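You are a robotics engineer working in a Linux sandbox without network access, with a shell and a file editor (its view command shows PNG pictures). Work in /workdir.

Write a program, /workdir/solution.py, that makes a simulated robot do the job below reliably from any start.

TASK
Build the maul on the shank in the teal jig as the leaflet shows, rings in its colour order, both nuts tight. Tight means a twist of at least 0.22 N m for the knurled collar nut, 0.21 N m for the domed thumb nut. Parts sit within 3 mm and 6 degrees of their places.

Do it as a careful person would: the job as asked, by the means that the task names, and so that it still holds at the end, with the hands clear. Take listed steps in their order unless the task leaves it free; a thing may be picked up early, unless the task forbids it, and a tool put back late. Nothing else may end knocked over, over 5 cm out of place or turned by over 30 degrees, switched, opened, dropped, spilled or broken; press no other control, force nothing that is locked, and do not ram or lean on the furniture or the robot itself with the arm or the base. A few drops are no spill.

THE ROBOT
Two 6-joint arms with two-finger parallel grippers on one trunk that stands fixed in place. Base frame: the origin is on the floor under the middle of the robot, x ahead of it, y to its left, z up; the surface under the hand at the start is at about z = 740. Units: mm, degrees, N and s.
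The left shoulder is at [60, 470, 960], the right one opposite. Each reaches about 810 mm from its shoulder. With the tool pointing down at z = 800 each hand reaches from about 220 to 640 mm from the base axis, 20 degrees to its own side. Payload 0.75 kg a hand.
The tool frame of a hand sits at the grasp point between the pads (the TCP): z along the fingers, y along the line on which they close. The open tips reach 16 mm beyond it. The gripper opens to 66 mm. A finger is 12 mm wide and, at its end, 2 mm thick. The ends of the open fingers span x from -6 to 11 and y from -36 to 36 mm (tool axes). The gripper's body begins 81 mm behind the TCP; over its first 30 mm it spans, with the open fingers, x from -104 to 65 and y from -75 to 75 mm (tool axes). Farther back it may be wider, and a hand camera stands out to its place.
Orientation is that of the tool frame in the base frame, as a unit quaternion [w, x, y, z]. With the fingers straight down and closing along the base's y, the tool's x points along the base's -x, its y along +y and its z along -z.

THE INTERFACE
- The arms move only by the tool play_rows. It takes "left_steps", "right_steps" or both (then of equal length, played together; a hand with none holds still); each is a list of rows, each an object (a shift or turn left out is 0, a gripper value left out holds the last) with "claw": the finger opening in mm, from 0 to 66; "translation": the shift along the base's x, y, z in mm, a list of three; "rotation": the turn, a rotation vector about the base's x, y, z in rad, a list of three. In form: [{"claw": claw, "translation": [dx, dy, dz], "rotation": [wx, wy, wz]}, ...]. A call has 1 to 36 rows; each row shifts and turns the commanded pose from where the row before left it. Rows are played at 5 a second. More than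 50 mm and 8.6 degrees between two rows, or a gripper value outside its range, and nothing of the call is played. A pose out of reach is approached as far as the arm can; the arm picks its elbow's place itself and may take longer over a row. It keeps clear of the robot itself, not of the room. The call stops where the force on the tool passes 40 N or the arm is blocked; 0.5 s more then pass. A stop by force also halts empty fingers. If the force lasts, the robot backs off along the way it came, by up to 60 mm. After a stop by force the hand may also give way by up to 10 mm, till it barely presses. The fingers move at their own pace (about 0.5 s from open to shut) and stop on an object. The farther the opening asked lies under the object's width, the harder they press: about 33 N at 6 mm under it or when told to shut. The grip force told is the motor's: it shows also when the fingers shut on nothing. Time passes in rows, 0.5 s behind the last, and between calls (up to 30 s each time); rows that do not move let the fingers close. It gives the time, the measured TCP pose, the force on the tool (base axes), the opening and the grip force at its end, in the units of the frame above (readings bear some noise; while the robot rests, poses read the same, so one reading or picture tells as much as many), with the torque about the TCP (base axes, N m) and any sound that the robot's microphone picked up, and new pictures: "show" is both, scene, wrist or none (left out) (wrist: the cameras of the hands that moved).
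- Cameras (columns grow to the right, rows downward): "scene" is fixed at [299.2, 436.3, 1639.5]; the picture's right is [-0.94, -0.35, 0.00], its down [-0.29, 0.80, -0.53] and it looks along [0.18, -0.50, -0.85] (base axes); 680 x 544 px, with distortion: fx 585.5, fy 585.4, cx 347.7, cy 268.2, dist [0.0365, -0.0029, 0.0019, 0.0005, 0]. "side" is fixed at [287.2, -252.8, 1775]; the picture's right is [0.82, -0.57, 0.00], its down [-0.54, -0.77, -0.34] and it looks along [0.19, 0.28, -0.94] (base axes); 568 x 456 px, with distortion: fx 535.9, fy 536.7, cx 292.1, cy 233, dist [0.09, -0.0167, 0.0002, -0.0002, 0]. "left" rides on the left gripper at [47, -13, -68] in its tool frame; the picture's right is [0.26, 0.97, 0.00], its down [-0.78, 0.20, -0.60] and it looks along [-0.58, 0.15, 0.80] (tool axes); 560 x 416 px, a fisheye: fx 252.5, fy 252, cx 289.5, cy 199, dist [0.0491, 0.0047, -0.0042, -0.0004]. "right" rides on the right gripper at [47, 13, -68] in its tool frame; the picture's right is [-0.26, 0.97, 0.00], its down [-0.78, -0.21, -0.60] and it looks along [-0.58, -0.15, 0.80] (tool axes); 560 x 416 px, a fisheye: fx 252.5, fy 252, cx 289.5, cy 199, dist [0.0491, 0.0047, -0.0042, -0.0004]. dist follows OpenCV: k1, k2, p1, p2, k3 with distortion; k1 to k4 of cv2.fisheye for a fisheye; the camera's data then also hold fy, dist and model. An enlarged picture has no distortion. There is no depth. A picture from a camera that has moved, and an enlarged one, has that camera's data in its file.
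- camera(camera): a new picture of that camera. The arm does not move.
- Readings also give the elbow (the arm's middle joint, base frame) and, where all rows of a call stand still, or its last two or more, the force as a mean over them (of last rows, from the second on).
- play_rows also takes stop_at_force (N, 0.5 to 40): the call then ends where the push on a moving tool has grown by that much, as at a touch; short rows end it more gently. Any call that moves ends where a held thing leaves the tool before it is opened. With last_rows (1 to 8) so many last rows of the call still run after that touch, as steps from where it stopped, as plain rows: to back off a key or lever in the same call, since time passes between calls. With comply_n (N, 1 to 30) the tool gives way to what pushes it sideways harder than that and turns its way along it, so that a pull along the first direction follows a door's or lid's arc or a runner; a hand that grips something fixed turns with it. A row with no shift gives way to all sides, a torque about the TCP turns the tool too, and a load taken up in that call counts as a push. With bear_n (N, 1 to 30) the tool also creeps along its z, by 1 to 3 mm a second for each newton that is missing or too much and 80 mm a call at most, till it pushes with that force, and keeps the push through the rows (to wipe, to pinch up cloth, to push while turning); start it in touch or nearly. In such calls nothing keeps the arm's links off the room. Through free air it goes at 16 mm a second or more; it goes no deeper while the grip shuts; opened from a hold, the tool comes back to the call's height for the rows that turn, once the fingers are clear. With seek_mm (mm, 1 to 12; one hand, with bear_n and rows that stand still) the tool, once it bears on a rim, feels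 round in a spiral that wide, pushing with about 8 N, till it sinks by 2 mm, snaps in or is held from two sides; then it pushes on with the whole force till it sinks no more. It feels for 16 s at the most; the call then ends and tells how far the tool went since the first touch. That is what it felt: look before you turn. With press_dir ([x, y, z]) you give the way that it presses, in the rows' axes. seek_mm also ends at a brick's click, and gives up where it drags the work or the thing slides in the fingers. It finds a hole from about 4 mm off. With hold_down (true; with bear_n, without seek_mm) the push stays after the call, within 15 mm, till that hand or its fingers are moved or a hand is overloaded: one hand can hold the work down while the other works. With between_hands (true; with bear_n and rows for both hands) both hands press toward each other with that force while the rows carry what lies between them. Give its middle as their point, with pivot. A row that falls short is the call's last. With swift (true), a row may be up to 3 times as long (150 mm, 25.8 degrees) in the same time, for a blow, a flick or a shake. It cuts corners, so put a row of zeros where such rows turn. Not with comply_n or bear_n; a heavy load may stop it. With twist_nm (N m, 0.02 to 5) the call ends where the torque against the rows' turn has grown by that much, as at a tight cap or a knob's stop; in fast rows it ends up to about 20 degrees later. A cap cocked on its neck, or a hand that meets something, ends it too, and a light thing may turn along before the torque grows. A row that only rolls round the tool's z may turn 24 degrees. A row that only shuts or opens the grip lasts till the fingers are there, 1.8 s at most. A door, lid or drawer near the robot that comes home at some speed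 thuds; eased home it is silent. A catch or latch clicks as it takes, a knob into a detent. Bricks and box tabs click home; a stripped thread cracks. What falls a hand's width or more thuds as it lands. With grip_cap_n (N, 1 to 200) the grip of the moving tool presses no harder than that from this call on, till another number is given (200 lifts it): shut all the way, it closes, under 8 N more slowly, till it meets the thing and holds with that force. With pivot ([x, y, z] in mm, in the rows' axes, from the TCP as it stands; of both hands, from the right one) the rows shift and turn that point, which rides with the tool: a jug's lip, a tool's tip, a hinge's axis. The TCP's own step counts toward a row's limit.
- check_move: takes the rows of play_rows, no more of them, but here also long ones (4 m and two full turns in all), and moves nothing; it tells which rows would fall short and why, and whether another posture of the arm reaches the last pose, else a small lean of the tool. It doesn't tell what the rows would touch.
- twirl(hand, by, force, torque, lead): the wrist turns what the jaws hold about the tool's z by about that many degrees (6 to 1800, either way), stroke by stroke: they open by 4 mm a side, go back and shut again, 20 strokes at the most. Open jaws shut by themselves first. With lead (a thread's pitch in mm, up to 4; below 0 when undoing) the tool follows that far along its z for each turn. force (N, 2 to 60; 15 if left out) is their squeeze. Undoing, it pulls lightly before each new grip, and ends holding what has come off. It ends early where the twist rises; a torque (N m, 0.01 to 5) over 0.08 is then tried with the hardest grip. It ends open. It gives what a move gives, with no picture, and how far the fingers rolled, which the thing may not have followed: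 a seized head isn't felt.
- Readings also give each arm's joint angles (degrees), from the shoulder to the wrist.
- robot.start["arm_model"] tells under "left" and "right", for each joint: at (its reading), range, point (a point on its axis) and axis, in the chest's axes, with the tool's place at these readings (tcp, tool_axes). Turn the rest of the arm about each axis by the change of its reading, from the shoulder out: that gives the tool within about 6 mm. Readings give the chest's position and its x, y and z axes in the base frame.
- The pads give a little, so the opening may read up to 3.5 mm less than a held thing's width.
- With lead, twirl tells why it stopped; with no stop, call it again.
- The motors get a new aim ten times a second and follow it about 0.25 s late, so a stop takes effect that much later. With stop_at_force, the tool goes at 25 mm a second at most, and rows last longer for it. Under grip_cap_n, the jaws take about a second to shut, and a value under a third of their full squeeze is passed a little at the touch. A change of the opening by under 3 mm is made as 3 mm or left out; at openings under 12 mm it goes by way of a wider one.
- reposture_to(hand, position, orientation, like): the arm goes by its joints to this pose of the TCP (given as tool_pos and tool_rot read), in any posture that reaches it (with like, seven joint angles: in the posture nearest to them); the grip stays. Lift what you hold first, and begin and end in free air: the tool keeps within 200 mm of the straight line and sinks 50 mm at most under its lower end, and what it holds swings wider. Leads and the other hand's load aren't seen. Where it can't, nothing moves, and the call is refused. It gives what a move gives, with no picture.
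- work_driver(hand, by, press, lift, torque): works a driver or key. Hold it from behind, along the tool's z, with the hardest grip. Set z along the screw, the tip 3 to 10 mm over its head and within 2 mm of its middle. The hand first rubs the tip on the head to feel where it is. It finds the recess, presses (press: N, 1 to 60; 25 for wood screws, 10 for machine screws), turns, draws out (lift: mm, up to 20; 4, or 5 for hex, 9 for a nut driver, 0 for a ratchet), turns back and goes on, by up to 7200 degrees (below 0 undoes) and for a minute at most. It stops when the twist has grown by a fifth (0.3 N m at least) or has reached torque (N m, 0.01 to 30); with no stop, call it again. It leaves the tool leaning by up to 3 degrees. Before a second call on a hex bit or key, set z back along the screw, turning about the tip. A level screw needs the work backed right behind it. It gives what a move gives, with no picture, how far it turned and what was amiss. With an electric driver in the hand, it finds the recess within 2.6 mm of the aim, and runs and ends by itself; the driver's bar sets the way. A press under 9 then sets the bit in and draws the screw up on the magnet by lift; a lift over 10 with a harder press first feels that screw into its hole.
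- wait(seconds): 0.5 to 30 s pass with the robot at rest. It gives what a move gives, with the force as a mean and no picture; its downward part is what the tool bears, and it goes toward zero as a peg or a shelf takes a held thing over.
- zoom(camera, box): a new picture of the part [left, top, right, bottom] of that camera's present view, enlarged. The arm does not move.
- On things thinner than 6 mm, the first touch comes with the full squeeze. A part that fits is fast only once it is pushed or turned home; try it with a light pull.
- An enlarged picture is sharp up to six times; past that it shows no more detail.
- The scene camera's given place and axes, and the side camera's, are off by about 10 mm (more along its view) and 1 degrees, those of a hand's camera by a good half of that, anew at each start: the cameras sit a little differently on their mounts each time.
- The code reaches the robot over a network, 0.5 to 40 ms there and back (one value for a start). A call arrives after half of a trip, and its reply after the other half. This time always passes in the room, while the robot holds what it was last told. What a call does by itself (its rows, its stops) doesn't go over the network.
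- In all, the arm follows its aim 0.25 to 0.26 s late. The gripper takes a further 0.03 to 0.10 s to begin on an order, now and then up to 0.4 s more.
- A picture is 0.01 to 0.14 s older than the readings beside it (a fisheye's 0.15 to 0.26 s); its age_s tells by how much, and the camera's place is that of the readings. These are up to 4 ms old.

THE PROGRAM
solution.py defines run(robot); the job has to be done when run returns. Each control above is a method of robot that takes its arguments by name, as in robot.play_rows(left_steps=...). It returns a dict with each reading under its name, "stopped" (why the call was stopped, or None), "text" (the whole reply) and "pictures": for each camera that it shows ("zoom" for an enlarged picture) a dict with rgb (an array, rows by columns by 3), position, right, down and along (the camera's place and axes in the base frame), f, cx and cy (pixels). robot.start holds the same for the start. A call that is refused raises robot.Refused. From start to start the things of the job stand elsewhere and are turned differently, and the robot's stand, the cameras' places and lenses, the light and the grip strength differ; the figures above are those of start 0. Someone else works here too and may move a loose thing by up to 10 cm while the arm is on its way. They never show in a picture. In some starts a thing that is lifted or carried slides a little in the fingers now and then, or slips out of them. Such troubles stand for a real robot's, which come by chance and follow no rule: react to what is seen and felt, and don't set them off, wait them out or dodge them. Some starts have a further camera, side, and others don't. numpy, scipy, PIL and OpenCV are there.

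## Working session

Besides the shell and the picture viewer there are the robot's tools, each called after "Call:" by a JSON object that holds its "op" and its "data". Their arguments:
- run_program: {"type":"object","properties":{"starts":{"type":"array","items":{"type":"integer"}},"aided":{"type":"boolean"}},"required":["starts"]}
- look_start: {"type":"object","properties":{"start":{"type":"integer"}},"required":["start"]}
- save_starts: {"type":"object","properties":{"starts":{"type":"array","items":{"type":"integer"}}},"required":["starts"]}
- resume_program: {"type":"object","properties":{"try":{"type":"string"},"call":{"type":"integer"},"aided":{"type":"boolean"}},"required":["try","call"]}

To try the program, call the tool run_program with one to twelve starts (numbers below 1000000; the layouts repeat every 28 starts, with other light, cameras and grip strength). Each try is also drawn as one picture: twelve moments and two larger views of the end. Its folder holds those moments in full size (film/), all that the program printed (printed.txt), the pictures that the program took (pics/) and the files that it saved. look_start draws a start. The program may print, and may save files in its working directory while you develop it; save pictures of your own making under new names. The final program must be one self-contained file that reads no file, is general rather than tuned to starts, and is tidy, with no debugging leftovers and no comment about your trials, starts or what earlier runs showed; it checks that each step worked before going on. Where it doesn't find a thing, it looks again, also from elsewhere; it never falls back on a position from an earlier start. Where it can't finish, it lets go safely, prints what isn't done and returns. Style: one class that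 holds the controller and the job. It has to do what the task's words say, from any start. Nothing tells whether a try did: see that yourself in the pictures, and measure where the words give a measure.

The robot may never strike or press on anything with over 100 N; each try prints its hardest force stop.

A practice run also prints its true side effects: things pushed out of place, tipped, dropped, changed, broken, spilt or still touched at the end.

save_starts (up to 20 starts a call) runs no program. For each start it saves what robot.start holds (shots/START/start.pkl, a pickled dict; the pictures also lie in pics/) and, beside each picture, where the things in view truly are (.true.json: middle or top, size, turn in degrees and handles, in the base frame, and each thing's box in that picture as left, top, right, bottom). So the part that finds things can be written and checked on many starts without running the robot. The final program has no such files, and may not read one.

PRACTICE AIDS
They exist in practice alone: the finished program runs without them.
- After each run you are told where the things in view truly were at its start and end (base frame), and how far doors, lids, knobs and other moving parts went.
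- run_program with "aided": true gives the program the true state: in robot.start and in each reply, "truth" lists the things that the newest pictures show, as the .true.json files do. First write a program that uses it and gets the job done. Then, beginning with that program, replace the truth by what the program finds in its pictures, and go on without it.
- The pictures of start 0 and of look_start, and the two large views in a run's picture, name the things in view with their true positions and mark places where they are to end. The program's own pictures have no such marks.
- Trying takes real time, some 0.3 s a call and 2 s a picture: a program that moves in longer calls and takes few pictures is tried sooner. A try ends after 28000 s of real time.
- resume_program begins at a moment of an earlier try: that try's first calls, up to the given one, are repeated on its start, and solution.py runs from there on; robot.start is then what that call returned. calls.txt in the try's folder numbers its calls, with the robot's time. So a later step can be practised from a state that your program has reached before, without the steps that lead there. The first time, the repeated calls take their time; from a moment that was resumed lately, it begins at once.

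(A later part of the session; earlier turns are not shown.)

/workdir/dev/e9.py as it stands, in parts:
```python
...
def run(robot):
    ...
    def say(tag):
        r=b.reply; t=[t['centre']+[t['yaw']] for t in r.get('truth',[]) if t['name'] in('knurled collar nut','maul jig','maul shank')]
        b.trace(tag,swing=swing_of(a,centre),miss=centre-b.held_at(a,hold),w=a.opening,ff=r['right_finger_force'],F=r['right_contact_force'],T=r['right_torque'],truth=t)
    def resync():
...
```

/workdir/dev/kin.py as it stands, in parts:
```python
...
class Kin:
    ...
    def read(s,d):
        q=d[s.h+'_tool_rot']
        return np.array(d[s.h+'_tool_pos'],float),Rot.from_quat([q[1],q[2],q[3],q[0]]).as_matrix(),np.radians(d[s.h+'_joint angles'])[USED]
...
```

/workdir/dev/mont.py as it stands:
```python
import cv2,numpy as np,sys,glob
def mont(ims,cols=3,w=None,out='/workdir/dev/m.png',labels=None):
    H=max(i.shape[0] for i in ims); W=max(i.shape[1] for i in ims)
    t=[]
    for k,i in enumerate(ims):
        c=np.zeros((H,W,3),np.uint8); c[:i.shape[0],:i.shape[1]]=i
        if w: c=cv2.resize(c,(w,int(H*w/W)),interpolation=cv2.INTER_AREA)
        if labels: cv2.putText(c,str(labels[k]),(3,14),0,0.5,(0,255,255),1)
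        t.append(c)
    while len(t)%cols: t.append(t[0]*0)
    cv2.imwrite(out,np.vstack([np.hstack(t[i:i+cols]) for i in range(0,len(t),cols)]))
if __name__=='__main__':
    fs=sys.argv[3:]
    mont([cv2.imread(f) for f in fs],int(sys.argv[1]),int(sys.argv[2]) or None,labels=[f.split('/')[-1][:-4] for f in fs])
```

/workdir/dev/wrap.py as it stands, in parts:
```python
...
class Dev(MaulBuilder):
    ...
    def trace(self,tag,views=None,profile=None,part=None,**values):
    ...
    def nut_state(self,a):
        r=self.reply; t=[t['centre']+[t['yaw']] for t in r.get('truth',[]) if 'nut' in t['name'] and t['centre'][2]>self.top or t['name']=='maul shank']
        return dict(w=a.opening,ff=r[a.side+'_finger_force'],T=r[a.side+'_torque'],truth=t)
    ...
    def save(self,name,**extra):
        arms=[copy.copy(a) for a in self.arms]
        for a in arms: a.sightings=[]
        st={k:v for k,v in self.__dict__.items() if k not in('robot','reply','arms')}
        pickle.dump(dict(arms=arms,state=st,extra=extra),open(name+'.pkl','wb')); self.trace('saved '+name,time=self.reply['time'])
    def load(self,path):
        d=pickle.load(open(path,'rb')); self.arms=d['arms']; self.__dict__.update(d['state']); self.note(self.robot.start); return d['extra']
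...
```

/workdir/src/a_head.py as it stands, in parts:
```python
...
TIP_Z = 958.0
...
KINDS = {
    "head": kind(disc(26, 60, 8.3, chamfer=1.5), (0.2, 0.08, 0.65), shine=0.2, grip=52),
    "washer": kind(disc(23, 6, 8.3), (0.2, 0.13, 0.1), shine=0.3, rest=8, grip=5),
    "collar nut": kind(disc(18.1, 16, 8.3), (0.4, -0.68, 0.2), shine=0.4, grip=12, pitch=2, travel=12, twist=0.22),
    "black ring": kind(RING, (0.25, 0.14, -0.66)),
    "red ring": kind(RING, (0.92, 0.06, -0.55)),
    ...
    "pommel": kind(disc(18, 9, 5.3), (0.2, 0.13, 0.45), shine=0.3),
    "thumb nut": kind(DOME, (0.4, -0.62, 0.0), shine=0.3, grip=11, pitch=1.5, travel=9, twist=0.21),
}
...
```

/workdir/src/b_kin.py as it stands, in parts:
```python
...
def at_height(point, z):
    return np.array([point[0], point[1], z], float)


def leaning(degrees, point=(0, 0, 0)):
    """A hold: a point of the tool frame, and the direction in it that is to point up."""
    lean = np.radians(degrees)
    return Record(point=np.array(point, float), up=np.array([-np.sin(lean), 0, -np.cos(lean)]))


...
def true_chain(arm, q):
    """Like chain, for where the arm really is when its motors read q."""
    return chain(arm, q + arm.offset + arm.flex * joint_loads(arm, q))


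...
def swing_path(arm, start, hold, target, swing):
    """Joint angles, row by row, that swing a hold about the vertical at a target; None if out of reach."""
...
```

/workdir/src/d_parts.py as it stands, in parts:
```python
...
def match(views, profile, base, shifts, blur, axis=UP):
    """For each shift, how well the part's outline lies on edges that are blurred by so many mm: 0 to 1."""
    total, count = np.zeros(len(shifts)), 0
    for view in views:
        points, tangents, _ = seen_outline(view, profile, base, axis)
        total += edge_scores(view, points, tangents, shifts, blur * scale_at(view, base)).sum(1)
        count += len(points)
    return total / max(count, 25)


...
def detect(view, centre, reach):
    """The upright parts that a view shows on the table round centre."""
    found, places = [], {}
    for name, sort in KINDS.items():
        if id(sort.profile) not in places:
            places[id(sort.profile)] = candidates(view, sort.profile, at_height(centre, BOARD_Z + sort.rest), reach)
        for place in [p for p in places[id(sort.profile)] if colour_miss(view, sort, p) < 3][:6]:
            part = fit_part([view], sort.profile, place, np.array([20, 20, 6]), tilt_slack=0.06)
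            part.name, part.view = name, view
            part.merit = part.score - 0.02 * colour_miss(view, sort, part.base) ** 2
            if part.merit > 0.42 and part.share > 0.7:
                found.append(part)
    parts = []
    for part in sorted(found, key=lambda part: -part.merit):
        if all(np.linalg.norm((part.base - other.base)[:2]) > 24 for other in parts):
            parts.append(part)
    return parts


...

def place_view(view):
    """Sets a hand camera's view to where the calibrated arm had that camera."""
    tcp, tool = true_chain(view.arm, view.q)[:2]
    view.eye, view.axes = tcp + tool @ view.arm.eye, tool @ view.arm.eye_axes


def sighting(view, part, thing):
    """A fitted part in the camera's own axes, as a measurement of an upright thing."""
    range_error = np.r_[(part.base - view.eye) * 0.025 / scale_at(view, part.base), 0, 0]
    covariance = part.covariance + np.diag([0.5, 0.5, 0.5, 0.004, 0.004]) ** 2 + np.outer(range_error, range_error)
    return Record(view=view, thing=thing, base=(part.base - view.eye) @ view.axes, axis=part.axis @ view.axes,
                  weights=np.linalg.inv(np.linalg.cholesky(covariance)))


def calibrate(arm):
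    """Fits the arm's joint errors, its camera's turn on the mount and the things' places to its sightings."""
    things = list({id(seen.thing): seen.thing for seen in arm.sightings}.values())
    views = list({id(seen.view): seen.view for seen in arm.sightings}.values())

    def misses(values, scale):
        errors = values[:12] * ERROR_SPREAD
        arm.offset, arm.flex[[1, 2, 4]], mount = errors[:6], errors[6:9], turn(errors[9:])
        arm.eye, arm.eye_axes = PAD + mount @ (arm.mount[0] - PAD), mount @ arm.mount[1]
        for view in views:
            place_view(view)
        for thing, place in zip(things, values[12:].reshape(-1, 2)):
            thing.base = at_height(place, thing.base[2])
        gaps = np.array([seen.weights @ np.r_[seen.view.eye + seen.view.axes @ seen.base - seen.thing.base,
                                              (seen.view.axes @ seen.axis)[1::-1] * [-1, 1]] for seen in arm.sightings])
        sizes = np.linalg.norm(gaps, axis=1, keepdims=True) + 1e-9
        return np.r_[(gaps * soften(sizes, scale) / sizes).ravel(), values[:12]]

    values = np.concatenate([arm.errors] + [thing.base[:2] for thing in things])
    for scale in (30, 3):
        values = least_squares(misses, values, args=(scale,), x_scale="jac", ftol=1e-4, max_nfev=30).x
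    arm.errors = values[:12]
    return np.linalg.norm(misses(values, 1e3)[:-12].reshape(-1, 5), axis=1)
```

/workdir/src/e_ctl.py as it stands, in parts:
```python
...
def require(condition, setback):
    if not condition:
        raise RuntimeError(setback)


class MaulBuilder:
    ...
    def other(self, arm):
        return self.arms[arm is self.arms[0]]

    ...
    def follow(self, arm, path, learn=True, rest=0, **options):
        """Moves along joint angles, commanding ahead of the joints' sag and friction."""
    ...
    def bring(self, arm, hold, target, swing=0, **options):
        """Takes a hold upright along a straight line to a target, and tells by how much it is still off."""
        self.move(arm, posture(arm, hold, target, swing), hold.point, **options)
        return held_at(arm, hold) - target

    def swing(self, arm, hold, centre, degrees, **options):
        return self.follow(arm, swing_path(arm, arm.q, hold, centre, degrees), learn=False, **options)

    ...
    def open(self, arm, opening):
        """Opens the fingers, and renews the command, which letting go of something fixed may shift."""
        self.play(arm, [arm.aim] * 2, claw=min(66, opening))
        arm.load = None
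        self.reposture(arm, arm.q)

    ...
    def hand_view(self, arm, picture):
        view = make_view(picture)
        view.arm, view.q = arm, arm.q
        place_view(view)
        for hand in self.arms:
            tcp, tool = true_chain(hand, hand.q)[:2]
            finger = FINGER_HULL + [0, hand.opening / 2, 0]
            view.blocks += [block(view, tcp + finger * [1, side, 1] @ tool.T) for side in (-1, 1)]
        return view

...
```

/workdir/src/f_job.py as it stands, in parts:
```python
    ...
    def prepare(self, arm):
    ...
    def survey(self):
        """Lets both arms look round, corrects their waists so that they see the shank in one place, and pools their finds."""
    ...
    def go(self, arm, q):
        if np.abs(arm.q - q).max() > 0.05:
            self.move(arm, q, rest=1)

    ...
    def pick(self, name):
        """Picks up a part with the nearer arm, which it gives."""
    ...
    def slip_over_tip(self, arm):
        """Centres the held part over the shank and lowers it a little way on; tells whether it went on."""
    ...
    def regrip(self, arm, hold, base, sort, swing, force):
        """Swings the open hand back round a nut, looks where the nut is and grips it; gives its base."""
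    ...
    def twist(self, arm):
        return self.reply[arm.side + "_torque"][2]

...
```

```bash
cd /workdir && python3 - <<'E'
s=open('src/d_parts.py').read()
a=s.index('def place_view('); b=s.index('def sighting(')
s=s[:a]+'''def camera_pose(arm, q):
    """The place and axes of a calibrated arm's hand camera."""
    tcp, tool = true_chain(arm, q)[:2]
    return tcp + tool @ arm.eye, tool @ arm.eye_axes


'''+s[b:]
s=s.replace("return Record(view=view, thing=thing,","return Record(q=view.q, thing=thing,")
s=s.replace('''    views = list({id(seen.view): seen.view for seen in arm.sightings}.values())
''','''    postures = {id(seen.q): seen.q for seen in arm.sightings}

    def gap(seen, eye, axes):
        return seen.weights @ np.r_[eye + axes @ seen.base - seen.thing.base, (axes @ seen.axis)[1::-1] * [-1, 1]]
''')
s=s.replace('''        for view in views:
            place_view(view)
        for thing, place''','''        poses = {key: camera_pose(arm, q) for key, q in postures.items()}
        for thing, place''')
a=s.index('        gaps = np.array([seen.weights'); b=s.index('        sizes = np.linalg')
s=s[:a]+'        gaps = np.array([gap(seen, *poses[id(seen.q)]) for seen in arm.sightings])\n'+s[b:]
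s=s.replace("part.name, part.view = name, view","part.name = name")
open('src/d_parts.py','w').write(s)
s=open('src/e_ctl.py').read()
s=s.replace("        place_view(view)\n","        view.eye, view.axes = camera_pose(arm, arm.q)\n")
open('src/e_ctl.py','w').write(s)
E
cat > dev/e11.py <<'E'
def run(robot):
  b=Dev(robot)
  try:
    for a in b.arms: b.prepare(a)
    b.survey(); b.last_seen=b.shank
    b.top=930; name='thumb nut'; sort=KINDS[name]
    a=b.pick(name); load=a.load
    b.bring(a,load.hold,at_height(b.shank-80*a.outward,TIP_Z+16)); b.top=946
    require(any(b.slip_over_tip(a) for _ in range(3)),'tip')
    seat=at_height(b.shank,952); b.bring(a,load.hold,seat,speed=50,learn=False)
    b.go(b.other(a),b.other(a).home); b.swing(a,load.hold,seat,-25)
    base=at_height(b.shank,955); b.save('on',base=base)
    for lean,pad,grip in ((35,(3.5,0,9),11),(35,(3.5,0,9),11),(35,(3.5,0,9),7),(35,(3.5,0,12),7),(35,(2.5,0,3),7),(35,(1.5,0,-3),7),(35,(0,0,-10),7),(60,(3.5,0,9),7),(60,(2,0,0),7)):
        hold=leaning(lean,pad); hold.point-=grip*hold.up
        b.open(a,40); b.bring(a,hold,base,-15,speed=30)
        base=b.regrip(a,hold,base,sort,-15,200)
        T=[];W=[];Y=[]
        for s in range(-12,22,3):
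            b.follow(a,swing_path(a,a.q,hold,base,s)[1::2],learn=False); T.append(-b.twist(a)); W.append(a.opening); Y.append(b.nut_state(a)['truth'][0][3])
            if len(Y)>4 and Y[-1]-Y[0]>32: break
        b.trace('cfg',c=(lean,pad[2],grip),ff=b.reply['right_finger_force'],T=T,W=W,Y=Y)
  except Exception as e:
    print('FAILED',repr(e)); b.trace('CRASH',tb=traceback.format_exc())
  import resource; print(resource.getrusage(resource.RUSAGE_SELF).ru_maxrss//1000,'MB')
E
dev/mk e11
```

```text
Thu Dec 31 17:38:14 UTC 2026
```

Call:
{"op": "run_program", "data": {"starts": [3,4,10], "aided": true}}

```text
start 3: the program ran to its end; ended at 303 s after 209 calls; force stops 0; side effects: maul nut is still touched; picture: runs/020_start3/film.png
truly, at the start (base frame, mm): maul head middle [594.0, -329.0, 776.0], turned 70.0 degrees; steel head washer middle [551.0, -449.0, 757.0], turned 70.0 degrees; black leather ring middle [517.0, 133.0, 751.0], turned 90.0 degrees; red leather ring middle [452.0, 263.0, 751.0], turned 90.0 degrees; brown leather ring middle [584.0, 197.0, 751.0], turned 90.0 degrees; beige leather ring middle [451.0, 68.0, 751.0], turned 90.0 degrees; brown leather ring middle [518.0, 263.0, 751.0], turned 90.0 degrees; beige leather ring middle [583.0, 132.0, 751.0], turned 90.0 degrees; brown leather ring middle [451.0, 133.0, 751.0], turned 90.0 degrees; red leather ring middle [517.0, 68.0, 751.0], turned 90.0 degrees; black leather ring middle [584.0, 262.0, 751.0], turned 90.0 degrees; pommel ring middle [479.0, -352.0, 750.0], turned 70.0 degrees; knurled collar nut middle [503.0, -284.0, 754.0], turned 70.0 degrees; domed thumb nut middle [456.0, -418.0, 756.0], turned 70.0 degrees; maul shank middle [515.0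, -80.0, 856.0], turned -90.0 degrees; blue leather ring middle [452.0, 198.0, 751.0], turned 90.0 degrees
truly, at the end (base frame, mm): maul head middle [594.0, -329.0, 776.0], turned 70.0 degrees; steel head washer middle [551.0, -449.0, 757.0], turned 70.0 degrees; black leather ring middle [517.0, 133.0, 751.0], turned 90.0 degrees; red leather ring middle [452.0, 263.0, 751.0], turned 90.0 degrees; brown leather ring middle [584.0, 197.0, 751.0], turned 90.0 degrees; beige leather ring middle [451.0, 68.0, 751.0], turned 90.0 degrees; brown leather ring middle [518.0, 263.0, 751.0], turned 90.0 degrees; beige leather ring middle [583.0, 132.0, 751.0], turned 90.0 degrees; brown leather ring middle [451.0, 133.0, 751.0], turned 90.0 degrees; red leather ring middle [517.0, 68.0, 751.0], turned 90.0 degrees; black leather ring middle [584.0, 262.0, 751.0], turned 90.0 degrees; pommel ring middle [479.0, -352.0, 750.0], turned 70.0 degrees; knurled collar nut middle [503.0, -284.0, 754.0], turned 70.0 degrees; domed thumb nut middle [515.0, -80.0, 965.0], turned -141.0 degrees; maul shank middle [515.0, -80.0, 856.0], turned -90.0 degrees; maul jig middle [515.0, -80.0, 752.0], turned -90.0 degrees
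FAILED RuntimeError("the part isn't between the fingers")
385 MB

start 4: the program ran to its end; ended at 183 s after 91 calls; force stops 0; side effects: maul nut is still touched; picture: runs/020_start4/film.png
truly, at the start (base frame, mm): maul head middle [554.0, -240.0, 776.0], turned 107.0 degrees; steel head washer middle [591.0, -363.0, 757.0], turned 107.0 degrees; black leather ring middle [524.0, 135.0, 751.0], turned 85.0 degrees; red leather ring middle [470.0, 270.0, 751.0], turned 85.0 degrees; brown leather ring middle [595.0, 193.0, 751.0], turned 85.0 degrees; beige leather ring middle [452.0, 76.0, 751.0], turned 85.0 degrees; brown leather ring middle [536.0, 264.0, 751.0], turned 85.0 degrees; beige leather ring middle [589.0, 129.0, 751.0], turned 85.0 degrees; brown leather ring middle [458.0, 141.0, 751.0], turned 85.0 degrees; red leather ring middle [518.0, 70.0, 751.0], turned 85.0 degrees; black leather ring middle [601.0, 258.0, 751.0], turned 85.0 degrees; pommel ring middle [476.0, -326.0, 750.0], turned 107.0 degrees; knurled collar nut middle [455.0, -257.0, 754.0], turned 107.0 degrees; domed thumb nut middle [496.0, -393.0, 756.0], turned 107.0 degrees; blue leather ring middle [464.0, 206.0, 751.0], turned 85.0 degrees; maul shank middle [515.0, -80.0, 856.0], turned -90.0 degrees
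truly, at the end (base frame, mm): maul head middle [554.0, -240.0, 776.0], turned 107.0 degrees; steel head washer middle [591.0, -363.0, 757.0], turned 107.0 degrees; black leather ring middle [524.0, 135.0, 751.0], turned 85.0 degrees; red leather ring middle [470.0, 270.0, 751.0], turned 85.0 degrees; brown leather ring middle [595.0, 193.0, 751.0], turned 85.0 degrees; beige leather ring middle [452.0, 76.0, 751.0], turned 85.0 degrees; brown leather ring middle [536.0, 264.0, 751.0], turned 85.0 degrees; beige leather ring middle [589.0, 129.0, 751.0], turned 85.0 degrees; brown leather ring middle [458.0, 141.0, 751.0], turned 85.0 degrees; red leather ring middle [518.0, 70.0, 751.0], turned 85.0 degrees; black leather ring middle [601.0, 258.0, 751.0], turned 85.0 degrees; pommel ring middle [476.0, -326.0, 750.0], turned 107.0 degrees; knurled collar nut middle [455.0, -257.0, 754.0], turned 107.0 degrees; domed thumb nut middle [517.0, -78.0, 965.0], turned 137.0 degrees; maul shank middle [516.0, -79.0, 856.0], turned -89.0 degrees; maul jig middle [515.0, -80.0, 752.0], turned -90.0 degrees
FAILED RuntimeError('tip')
385 MB

start 10: the program ran to its end; ended at 304 s after 209 calls; force stops 0; side effects: maul nut is still touched; picture: runs/020_start10/film.png
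truly, at the start (base frame, mm): maul head middle [589.0, -259.0, 776.0], turned 72.0 degrees; steel head washer middle [549.0, -381.0, 757.0], turned 72.0 degrees; black leather ring middle [552.0, 130.0, 751.0], turned 82.0 degrees; red leather ring middle [503.0, 267.0, 751.0], turned 82.0 degrees; brown leather ring middle [625.0, 186.0, 751.0], turned 82.0 degrees; beige leather ring middle [478.0, 74.0, 751.0], turned 82.0 degrees; brown leather ring middle [569.0, 259.0, 751.0], turned 82.0 degrees; beige leather ring middle [617.0, 121.0, 751.0], turned 82.0 degrees; brown leather ring middle [486.0, 138.0, 751.0], turned 82.0 degrees; red leather ring middle [543.0, 65.0, 751.0], turned 82.0 degrees; black leather ring middle [634.0, 250.0, 751.0], turned 82.0 degrees; pommel ring middle [475.0, -285.0, 750.0], turned 72.0 degrees; knurled collar nut middle [497.0, -217.0, 754.0], turned 72.0 degrees; domed thumb nut middle [454.0, -352.0, 756.0], turned 72.0 degrees; maul shank middle [515.0, -80.0, 856.0], turned -90.0 degrees; maul jig middle [515.0, -80.0, 752.0], turned -90.0 degrees
truly, at the end (base frame, mm): maul head middle [589.0, -259.0, 776.0], turned 72.0 degrees; steel head washer middle [549.0, -380.0, 757.0], turned 72.0 degrees; black leather ring middle [552.0, 130.0, 751.0], turned 82.0 degrees; red leather ring middle [503.0, 267.0, 751.0], turned 82.0 degrees; brown leather ring middle [625.0, 186.0, 751.0], turned 82.0 degrees; beige leather ring middle [478.0, 74.0, 751.0], turned 82.0 degrees; brown leather ring middle [569.0, 259.0, 751.0], turned 82.0 degrees; beige leather ring middle [617.0, 121.0, 751.0], turned 82.0 degrees; brown leather ring middle [486.0, 138.0, 751.0], turned 82.0 degrees; red leather ring middle [543.0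, 65.0, 751.0], turned 82.0 degrees; black leather ring middle [634.0, 250.0, 751.0], turned 82.0 degrees; pommel ring middle [475.0, -285.0, 750.0], turned 72.0 degrees; knurled collar nut middle [497.0, -217.0, 754.0], turned 72.0 degrees; domed thumb nut middle [515.0, -79.0, 965.0], turned -73.0 degrees; maul shank middle [515.0, -80.0, 856.0], turned -90.0 degrees; maul jig middle [515.0, -80.0, 752.0], turned -90.0 degrees
FAILED RuntimeError("the part isn't between the fingers")
385 MB
```

```bash
cd /workdir; for d in runs/020_*; do echo $d; grep -E -A12 "CRASH" $d/trace.txt | tail -4; grep -E "cfg|ODD|survey|joined" $d/trace.txt | cut -c1-300; done
```

```text
runs/020_start10
  File "solution.py", line 671, in check_grip
    require(-5 < arm.opening - 2 * sort.radius < 2, "the part isn't between the fingers")
    ~~~~~~~^^^^^^^^^^^^^^^^^^^^^^^^^^^^^^^^^^^^^^^^^^^^^^^^^^^^^^^^^^^^^^^^^^^^^^^^^^^^^^
  File "solution.py", line 583, in require
65 survey errors=[-0.03 -0.19 0.42 0.75 -0.62 -1.48 0 -0.10 -0.22 0.22 -0.03 -0.01] shank=[515.86 -82.30 765] res=[0.83 1.24 3.46]
137 survey errors=[-0 -1 0.87 3.54 0.08 1.42 0.04 -0.01 -0.04 -0.17 -0.25 0] shank=[504.02 -70.04 765] res=[1.74 3.08 4.24]
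137 joined shank=[515.22 -82.83 765] lean=[47 35] things=blu red gre bro red bro bla bro bla bei bei pom was hea thu col
191 cfg c=[35 9 11] ff=32.90 T=[0.03 0.09 0.04 0.05 0.06 0.01 0.04 0.04 0.03 -0.03 0.03 0.03] W=[26.40 26.40 26.40 26.40 26.40 26.40 26.40 26.40 26.40 26.40 26.40 26.40] Y=[73 76 79 82 85 88 91 94 97 100 104 106]
212 cfg c=[35 9 11] ff=33.10 T=[0.03 0.01 0.03 0.02 -0.01 -0 -0.01 -0.02 -0 0.04 0.03 0.04] W=[26.70 26.70 26.70 26.70 26.70 26.70 26.70 26.70 26.70 26.70 26.70 26.70] Y=[109 112 115 118 121 125 128 131 133 137 140 143]
232 cfg c=[35 9 7] ff=32.80 T=[0.04 0.04 0.05 0.05 -0.01 -0.03 -0 -0 -0.03 0.02 0.01 -0] W=[27 27 27 27 27 27 27 27 27 27 27 27] Y=[145 148 151 154 157 161 163 166 169 172 176 178]
253 cfg c=[35 12 7] ff=32.80 T=[0.04 0.02 -0 -0 0.01 -0.03 -0.02 0.03 0.02 -0.01 0.01 0.02] W=[27 27 27 27 27 27 27 27 27 27 27 27] Y=[-178 -175 -173 -169 -166 -164 -160 -158 -154 -152 -148 -145]
274 cfg c=[35 3 7] ff=33.10 T=[0.05 -0 -0 -0.03 0.02 -0.03 0.03 -0 0.02 0.03 0.01 0.03] W=[26.70 26.70 26.70 26.70 26.70 26.70 26.70 26.70 26.70 26.70 26.70 26.70] Y=[-142 -139 -136 -133 -130 -127 -124 -121 -118 -115 -112 -109]
294 cfg c=[35 -3 7] ff=33.20 T=[0.04 0.03 0.04 0.01 -0.02 -0.01 -0.01 -0 -0.01 0.02 0.04 0.04] W=[24.30 24.30 24.30 24.30 24.30 24.30 24.30 24.30 24.30 24.30 24.30 24.30] Y=[-107 -104 -100 -97 -94 -91 -88 -85 -82 -79 -76 -73]
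runs/020_start3
  File "solution.py", line 671, in check_grip
    require(-5 < arm.opening - 2 * sort.radius < 2, "the part isn't between the fingers")
    ~~~~~~~^^^^^^^^^^^^^^^^^^^^^^^^^^^^^^^^^^^^^^^^^^^^^^^^^^^^^^^^^^^^^^^^^^^^^^^^^^^^^^
  File "solution.py", line 583, in require
65 survey errors=[-0.01 -0.86 0.76 -0.81 -1.96 1.79 0.07 -0.04 0.10 -0.01 -0.01 -0.10] shank=[522.64 -75.71 765] res=[1.32 3.54 4.91]
137 survey errors=[0.02 -0.16 0.22 -1.49 1.14 -0.72 0.02 -0.06 -0.08 -0.21 -0.09 -0.01] shank=[513.79 -84.75 765] res=[1.33 2.34 6.64]
137 joined shank=[512.96 -83.77 765] lean=[47 35] things=blu red gre red bro bro bla bro bla bei bei col pom hea thu was
191 cfg c=[35 9 11] ff=22.30 T=[0.05 0.02 -0.01 0.02 0.02 0.05 0.02 0.01 0.07 -0 0.04 0.01] W=[27.30 27.30 27.30 27.30 27.30 27.30 27.30 27.30 27.30 27.30 27.30 27.30] Y=[88 91 94 97 100 102 105 108 111 114 117 120]
211 cfg c=[35 9 11] ff=22.20 T=[0.01 0.04 0.01 -0 -0.01 -0 0.01 0.02 -0.03 -0.03 0.02 0.03] W=[27.30 27.30 27.30 27.30 27.30 27.30 27.30 27.30 27.30 27.30 27.30 27.30] Y=[123 126 129 132 135 138 141 145 147 150 153 156]
232 cfg c=[35 9 7] ff=21.90 T=[0.03 0.02 -0.03 -0.02 0.01 -0.01 -0.02 -0.02 0.02 -0.04 0.02 0.04] W=[26.70 26.70 26.70 26.70 26.70 26.70 26.70 26.70 26.70 26.70 26.70 26.70] Y=[159 162 165 168 171 174 177 -180 -177 -174 -170 -168]
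253 cfg c=[35 12 7] ff=21.80 T=[-0.01 0.03 -0.01 -0.01 -0.02 -0.02 0.01 -0 0.07 0.25 0.36 0.31] W=[26.70 26.70 26.70 26.70 26.70 26.70 26.70 26.70 26.70 26.70 26.70 27] Y=[-165 -162 -159 -156 -153 -150 -147 -144 -141 -140 -140 -139]
273 cfg c=[35 3 7] ff=21.90 T=[0.28 0.33 0.25 0.21 0.20 0.17 0.09 0.05 0.02 0.21 0.32 0.33] W=[26.70 26.70 27 27 27 27.30 27.30 27 26.70 26.70 26.70 26.70] Y=[-140 -139 -140 -140 -140 -140 -140 -140 -140 -140 -140 -139]
294 cfg c=[35 -3 7] ff=21.60 T=[0.11 0.18 0.21 0.18 0.14 0.16 0.05 0.05 0.13 0.15 0.24 0.26] W=[24.60 24.40 24.40 24.40 24.40 24.10 24.10 23.80 23.50 23.50 23.50 23.50] Y=[-140 -140 -140 -140 -140 -140 -140 -141 -141 -141 -141 -141]
runs/020_start4
  File "solution.py", line 583, in require
    raise RuntimeError(setback)
RuntimeError: tip

64 survey errors=[-0.01 0.30 -0.39 0.27 0.49 -0.64 -0.02 0.04 -0.10 -0.12 0.07 -0] shank=[514.67 -80.97 765] res=[0.79 1.53 4.91]
138 survey errors=[0.01 0.03 0.48 -4.76 0.84 1.32 -0.03 -0.06 -0.23 0.01 -0.24 0.06] shank=[520.86 -95.12 765] res=[1.72 4.07 5.50]
138 joined shank=[511.34 -83.71 765] lean=[47 35] things=blu red bro gre bro bla bro bla bei bei red col pom hea was thu
```

```bash
cd /workdir && sed -n '/ grip /,/CRASH/p' runs/020_start4/trace.txt | cut -c1-130; for s in 3 10; do grep -E " (tip|over|on|nut) " runs/020_start$s/trace.txt | head -6| cut -c1-130; done; for s in 7 8; do sed -n '/== thumb/,$p' runs/019_start$s/trace.txt | grep -E " (tip|over|on|in|nut) " | head -6| cut -c1-130; done; python3 dev/mont.py 4 360 runs/020_start4/t00[1-8]*.jpg
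```

```text
153 grip width=26.90 ff=21.60
160 held off=[-0.73 -0.44 -0] score=0.57 share=0.85 tilt=[-0.31 0.60] #1
160 shank off=[0.37 -0.64 1.80] score=0.49 share=0.78 tilt=[0.04 -0.08] #2
160 held off=[0.54 3.86 -2.74] score=0.68 share=0.63 tilt=[-1.14 1.04] #3
160 shank off=[0.41 1.33 -0.14] score=0.57 share=1 tilt=[0.01 0.19] #4
160 tip tip=[510.06 -85.02 959.30]
163 over miss=[-0 -0.59 -1.25]
165 on miss=[2.95 2.10 9.92] force=[2.30 2.40 11.10]
166 held off=[-0.01 0.04 0.08] score=0.55 share=0.85 tilt=[0.68 0.03] #5
166 shank off=[1.17 0.70 2.35] score=0.45 share=0.70 tilt=[0.13 0.07] #6
166 held off=[0.35 3.79 -2.82] score=0.67 share=0.65 tilt=[-0.19 0.75] #7
166 shank off=[1.54 2.67 -0.23] score=0.59 share=1 tilt=[0.12 0.34] #8
166 tip tip=[510.04 -84.84 959.29]
169 over miss=[-0.17 -1.25 -1.98]
172 over miss=[-1.44 0.45 -0.34]
175 over miss=[-0.11 -0.39 -1.04]
177 on miss=[3.38 2.19 10.11] force=[2.90 1.50 9.60]
178 held off=[-0.06 -0.12 0.04] score=0.58 share=0.85 tilt=[-0.04 -0.02] #9
178 shank off=[1.46 0.67 1.18] score=0.37 share=0.79 tilt=[0.16 0.07] #10
178 held off=[0.57 3.95 -2.66] score=0.67 share=0.64 tilt=[-1.21 0.41] #11
178 shank off=[1.57 2.33 -0.18] score=0.59 share=1 tilt=[0.12 0.30] #12
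178 tip tip=[509.67 -84.98 959.24]
180 over miss=[-0.90 -0.48 -2.14]
183 on miss=[2.32 2.08 9.94] force=[0.50 -1.20 8.50]
183 CRASH tb=Traceback (most recent call last):
160 tip tip=[511.95 -84.63 958.66]
162 over miss=[-0.51 -0.78 -3.67]
164 on miss=[2.92 2.84 9.09] force=[4.10 3.50 11.10]
171 saved on time=170.70
177 nut base=[512.12 -84.17 955.94] miss=[-0.52 -0.85 -1.70] w=40 ff=0.20 T=[0.12 -0.08 0] truth=[515 -80 965 85 515 -80 856 -90] 
199 nut base=[512.06 -84.38 955.93] miss=[-0 1.22 1.28] w=40.30 ff=0.10 T=[-0.10 0.07 -0.05] truth=[515 -80 965 120 515 -80 856 -8
159 tip tip=[514.59 -83.23 958.21]
162 over miss=[-0.79 -0.87 -1.27]
164 on miss=[2.74 1.17 9.03] force=[1.40 0.40 10]
170 saved on time=170.30
177 nut base=[514.12 -82.41 955.13] miss=[0.43 1.14 3.23] w=39.90 ff=0 T=[-0.02 0.11 -0.02] truth=[515 -80 965 70 515 -80 856 -91]
199 nut base=[513.90 -82.29 955.21] miss=[0.33 0.31 0.94] w=40.50 ff=0.10 T=[-0.09 0.14 -0.06] truth=[515 -79 965 106 515 -80 856 
1021 == thumb nut 
1039 tip tip=[522.81 -79.03 958.80]
1043 over miss=[0.37 0.21 -4.11]
1045 on miss=[3.17 1.79 9.62] force=[3.60 2.90 10.10]
1046 in height=952 miss=[2.38 0.87 4.35] force=[3.50 3.30 8.80]
1082 nut base=[524.78 -79.55 956.48] miss=[0.04 -0.11 -0.62] w=40.70 ff=0.10 T=[0.07 -0.15 -0.09] truth=[515 -80 965 50 515 -80 85
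1077 == thumb nut 
1098 tip tip=[516.96 -85.36 958.89]
1101 over miss=[-1.25 -0.43 -3.01]
1105 over miss=[-0.52 -0 -0.79]
1107 on miss=[2.94 2.06 9.51] force=[2.20 1.20 10.10]
1109 in height=952 miss=[1.96 1.10 4.51] force=[-0.80 -0.40 7.40]
```

View /workdir/dev/m.png

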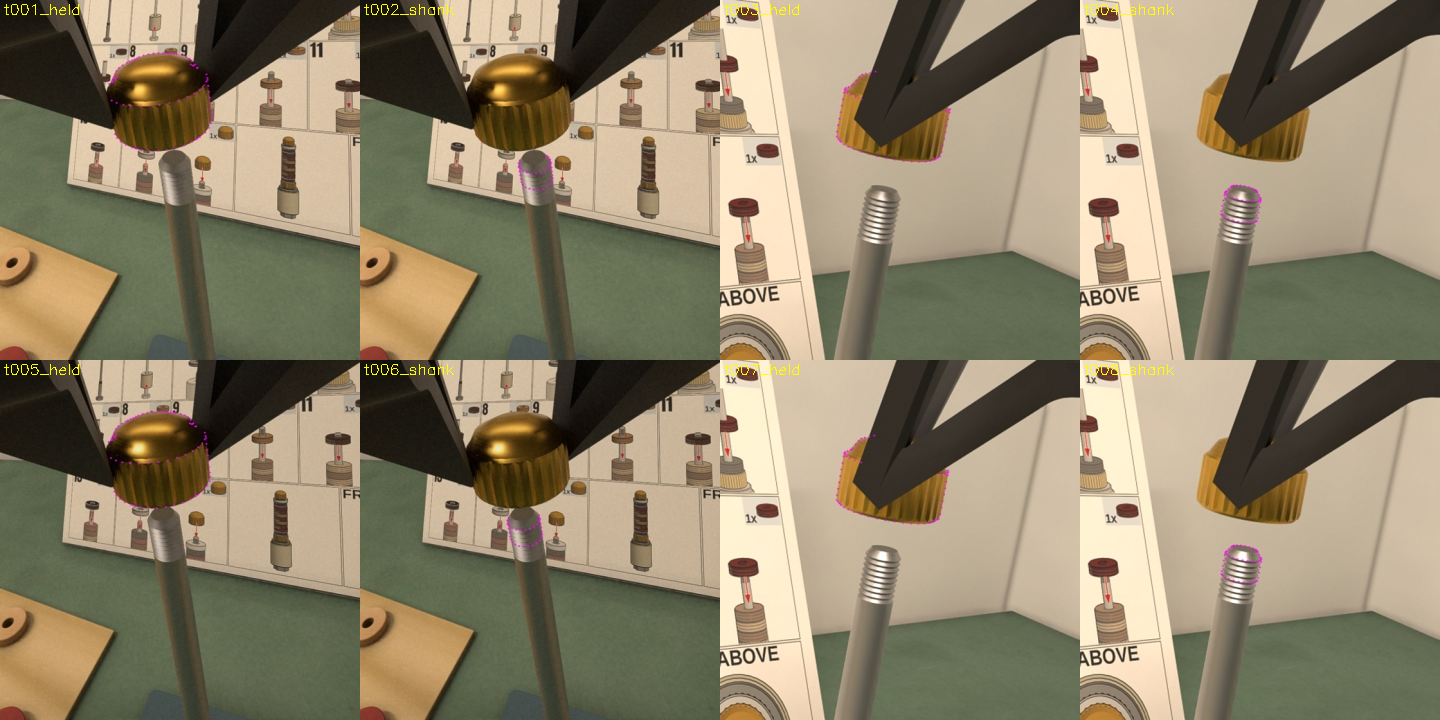

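```bash
cd /workdir && python3 dev/mont.py 3 560 runs/019_start8/t07[0-2]*.jpg $(ls runs/019_start12/pics/*right.png | sed -n 2,7p); ls runs/019_start12/pics | head -8; ls runs/019_start8/pics | wc -l
```

```text
000_left.json
000_left.png
000_right.json
000_right.png
000_scene.json
000_scene.png
000_side.json
000_side.png
338
```

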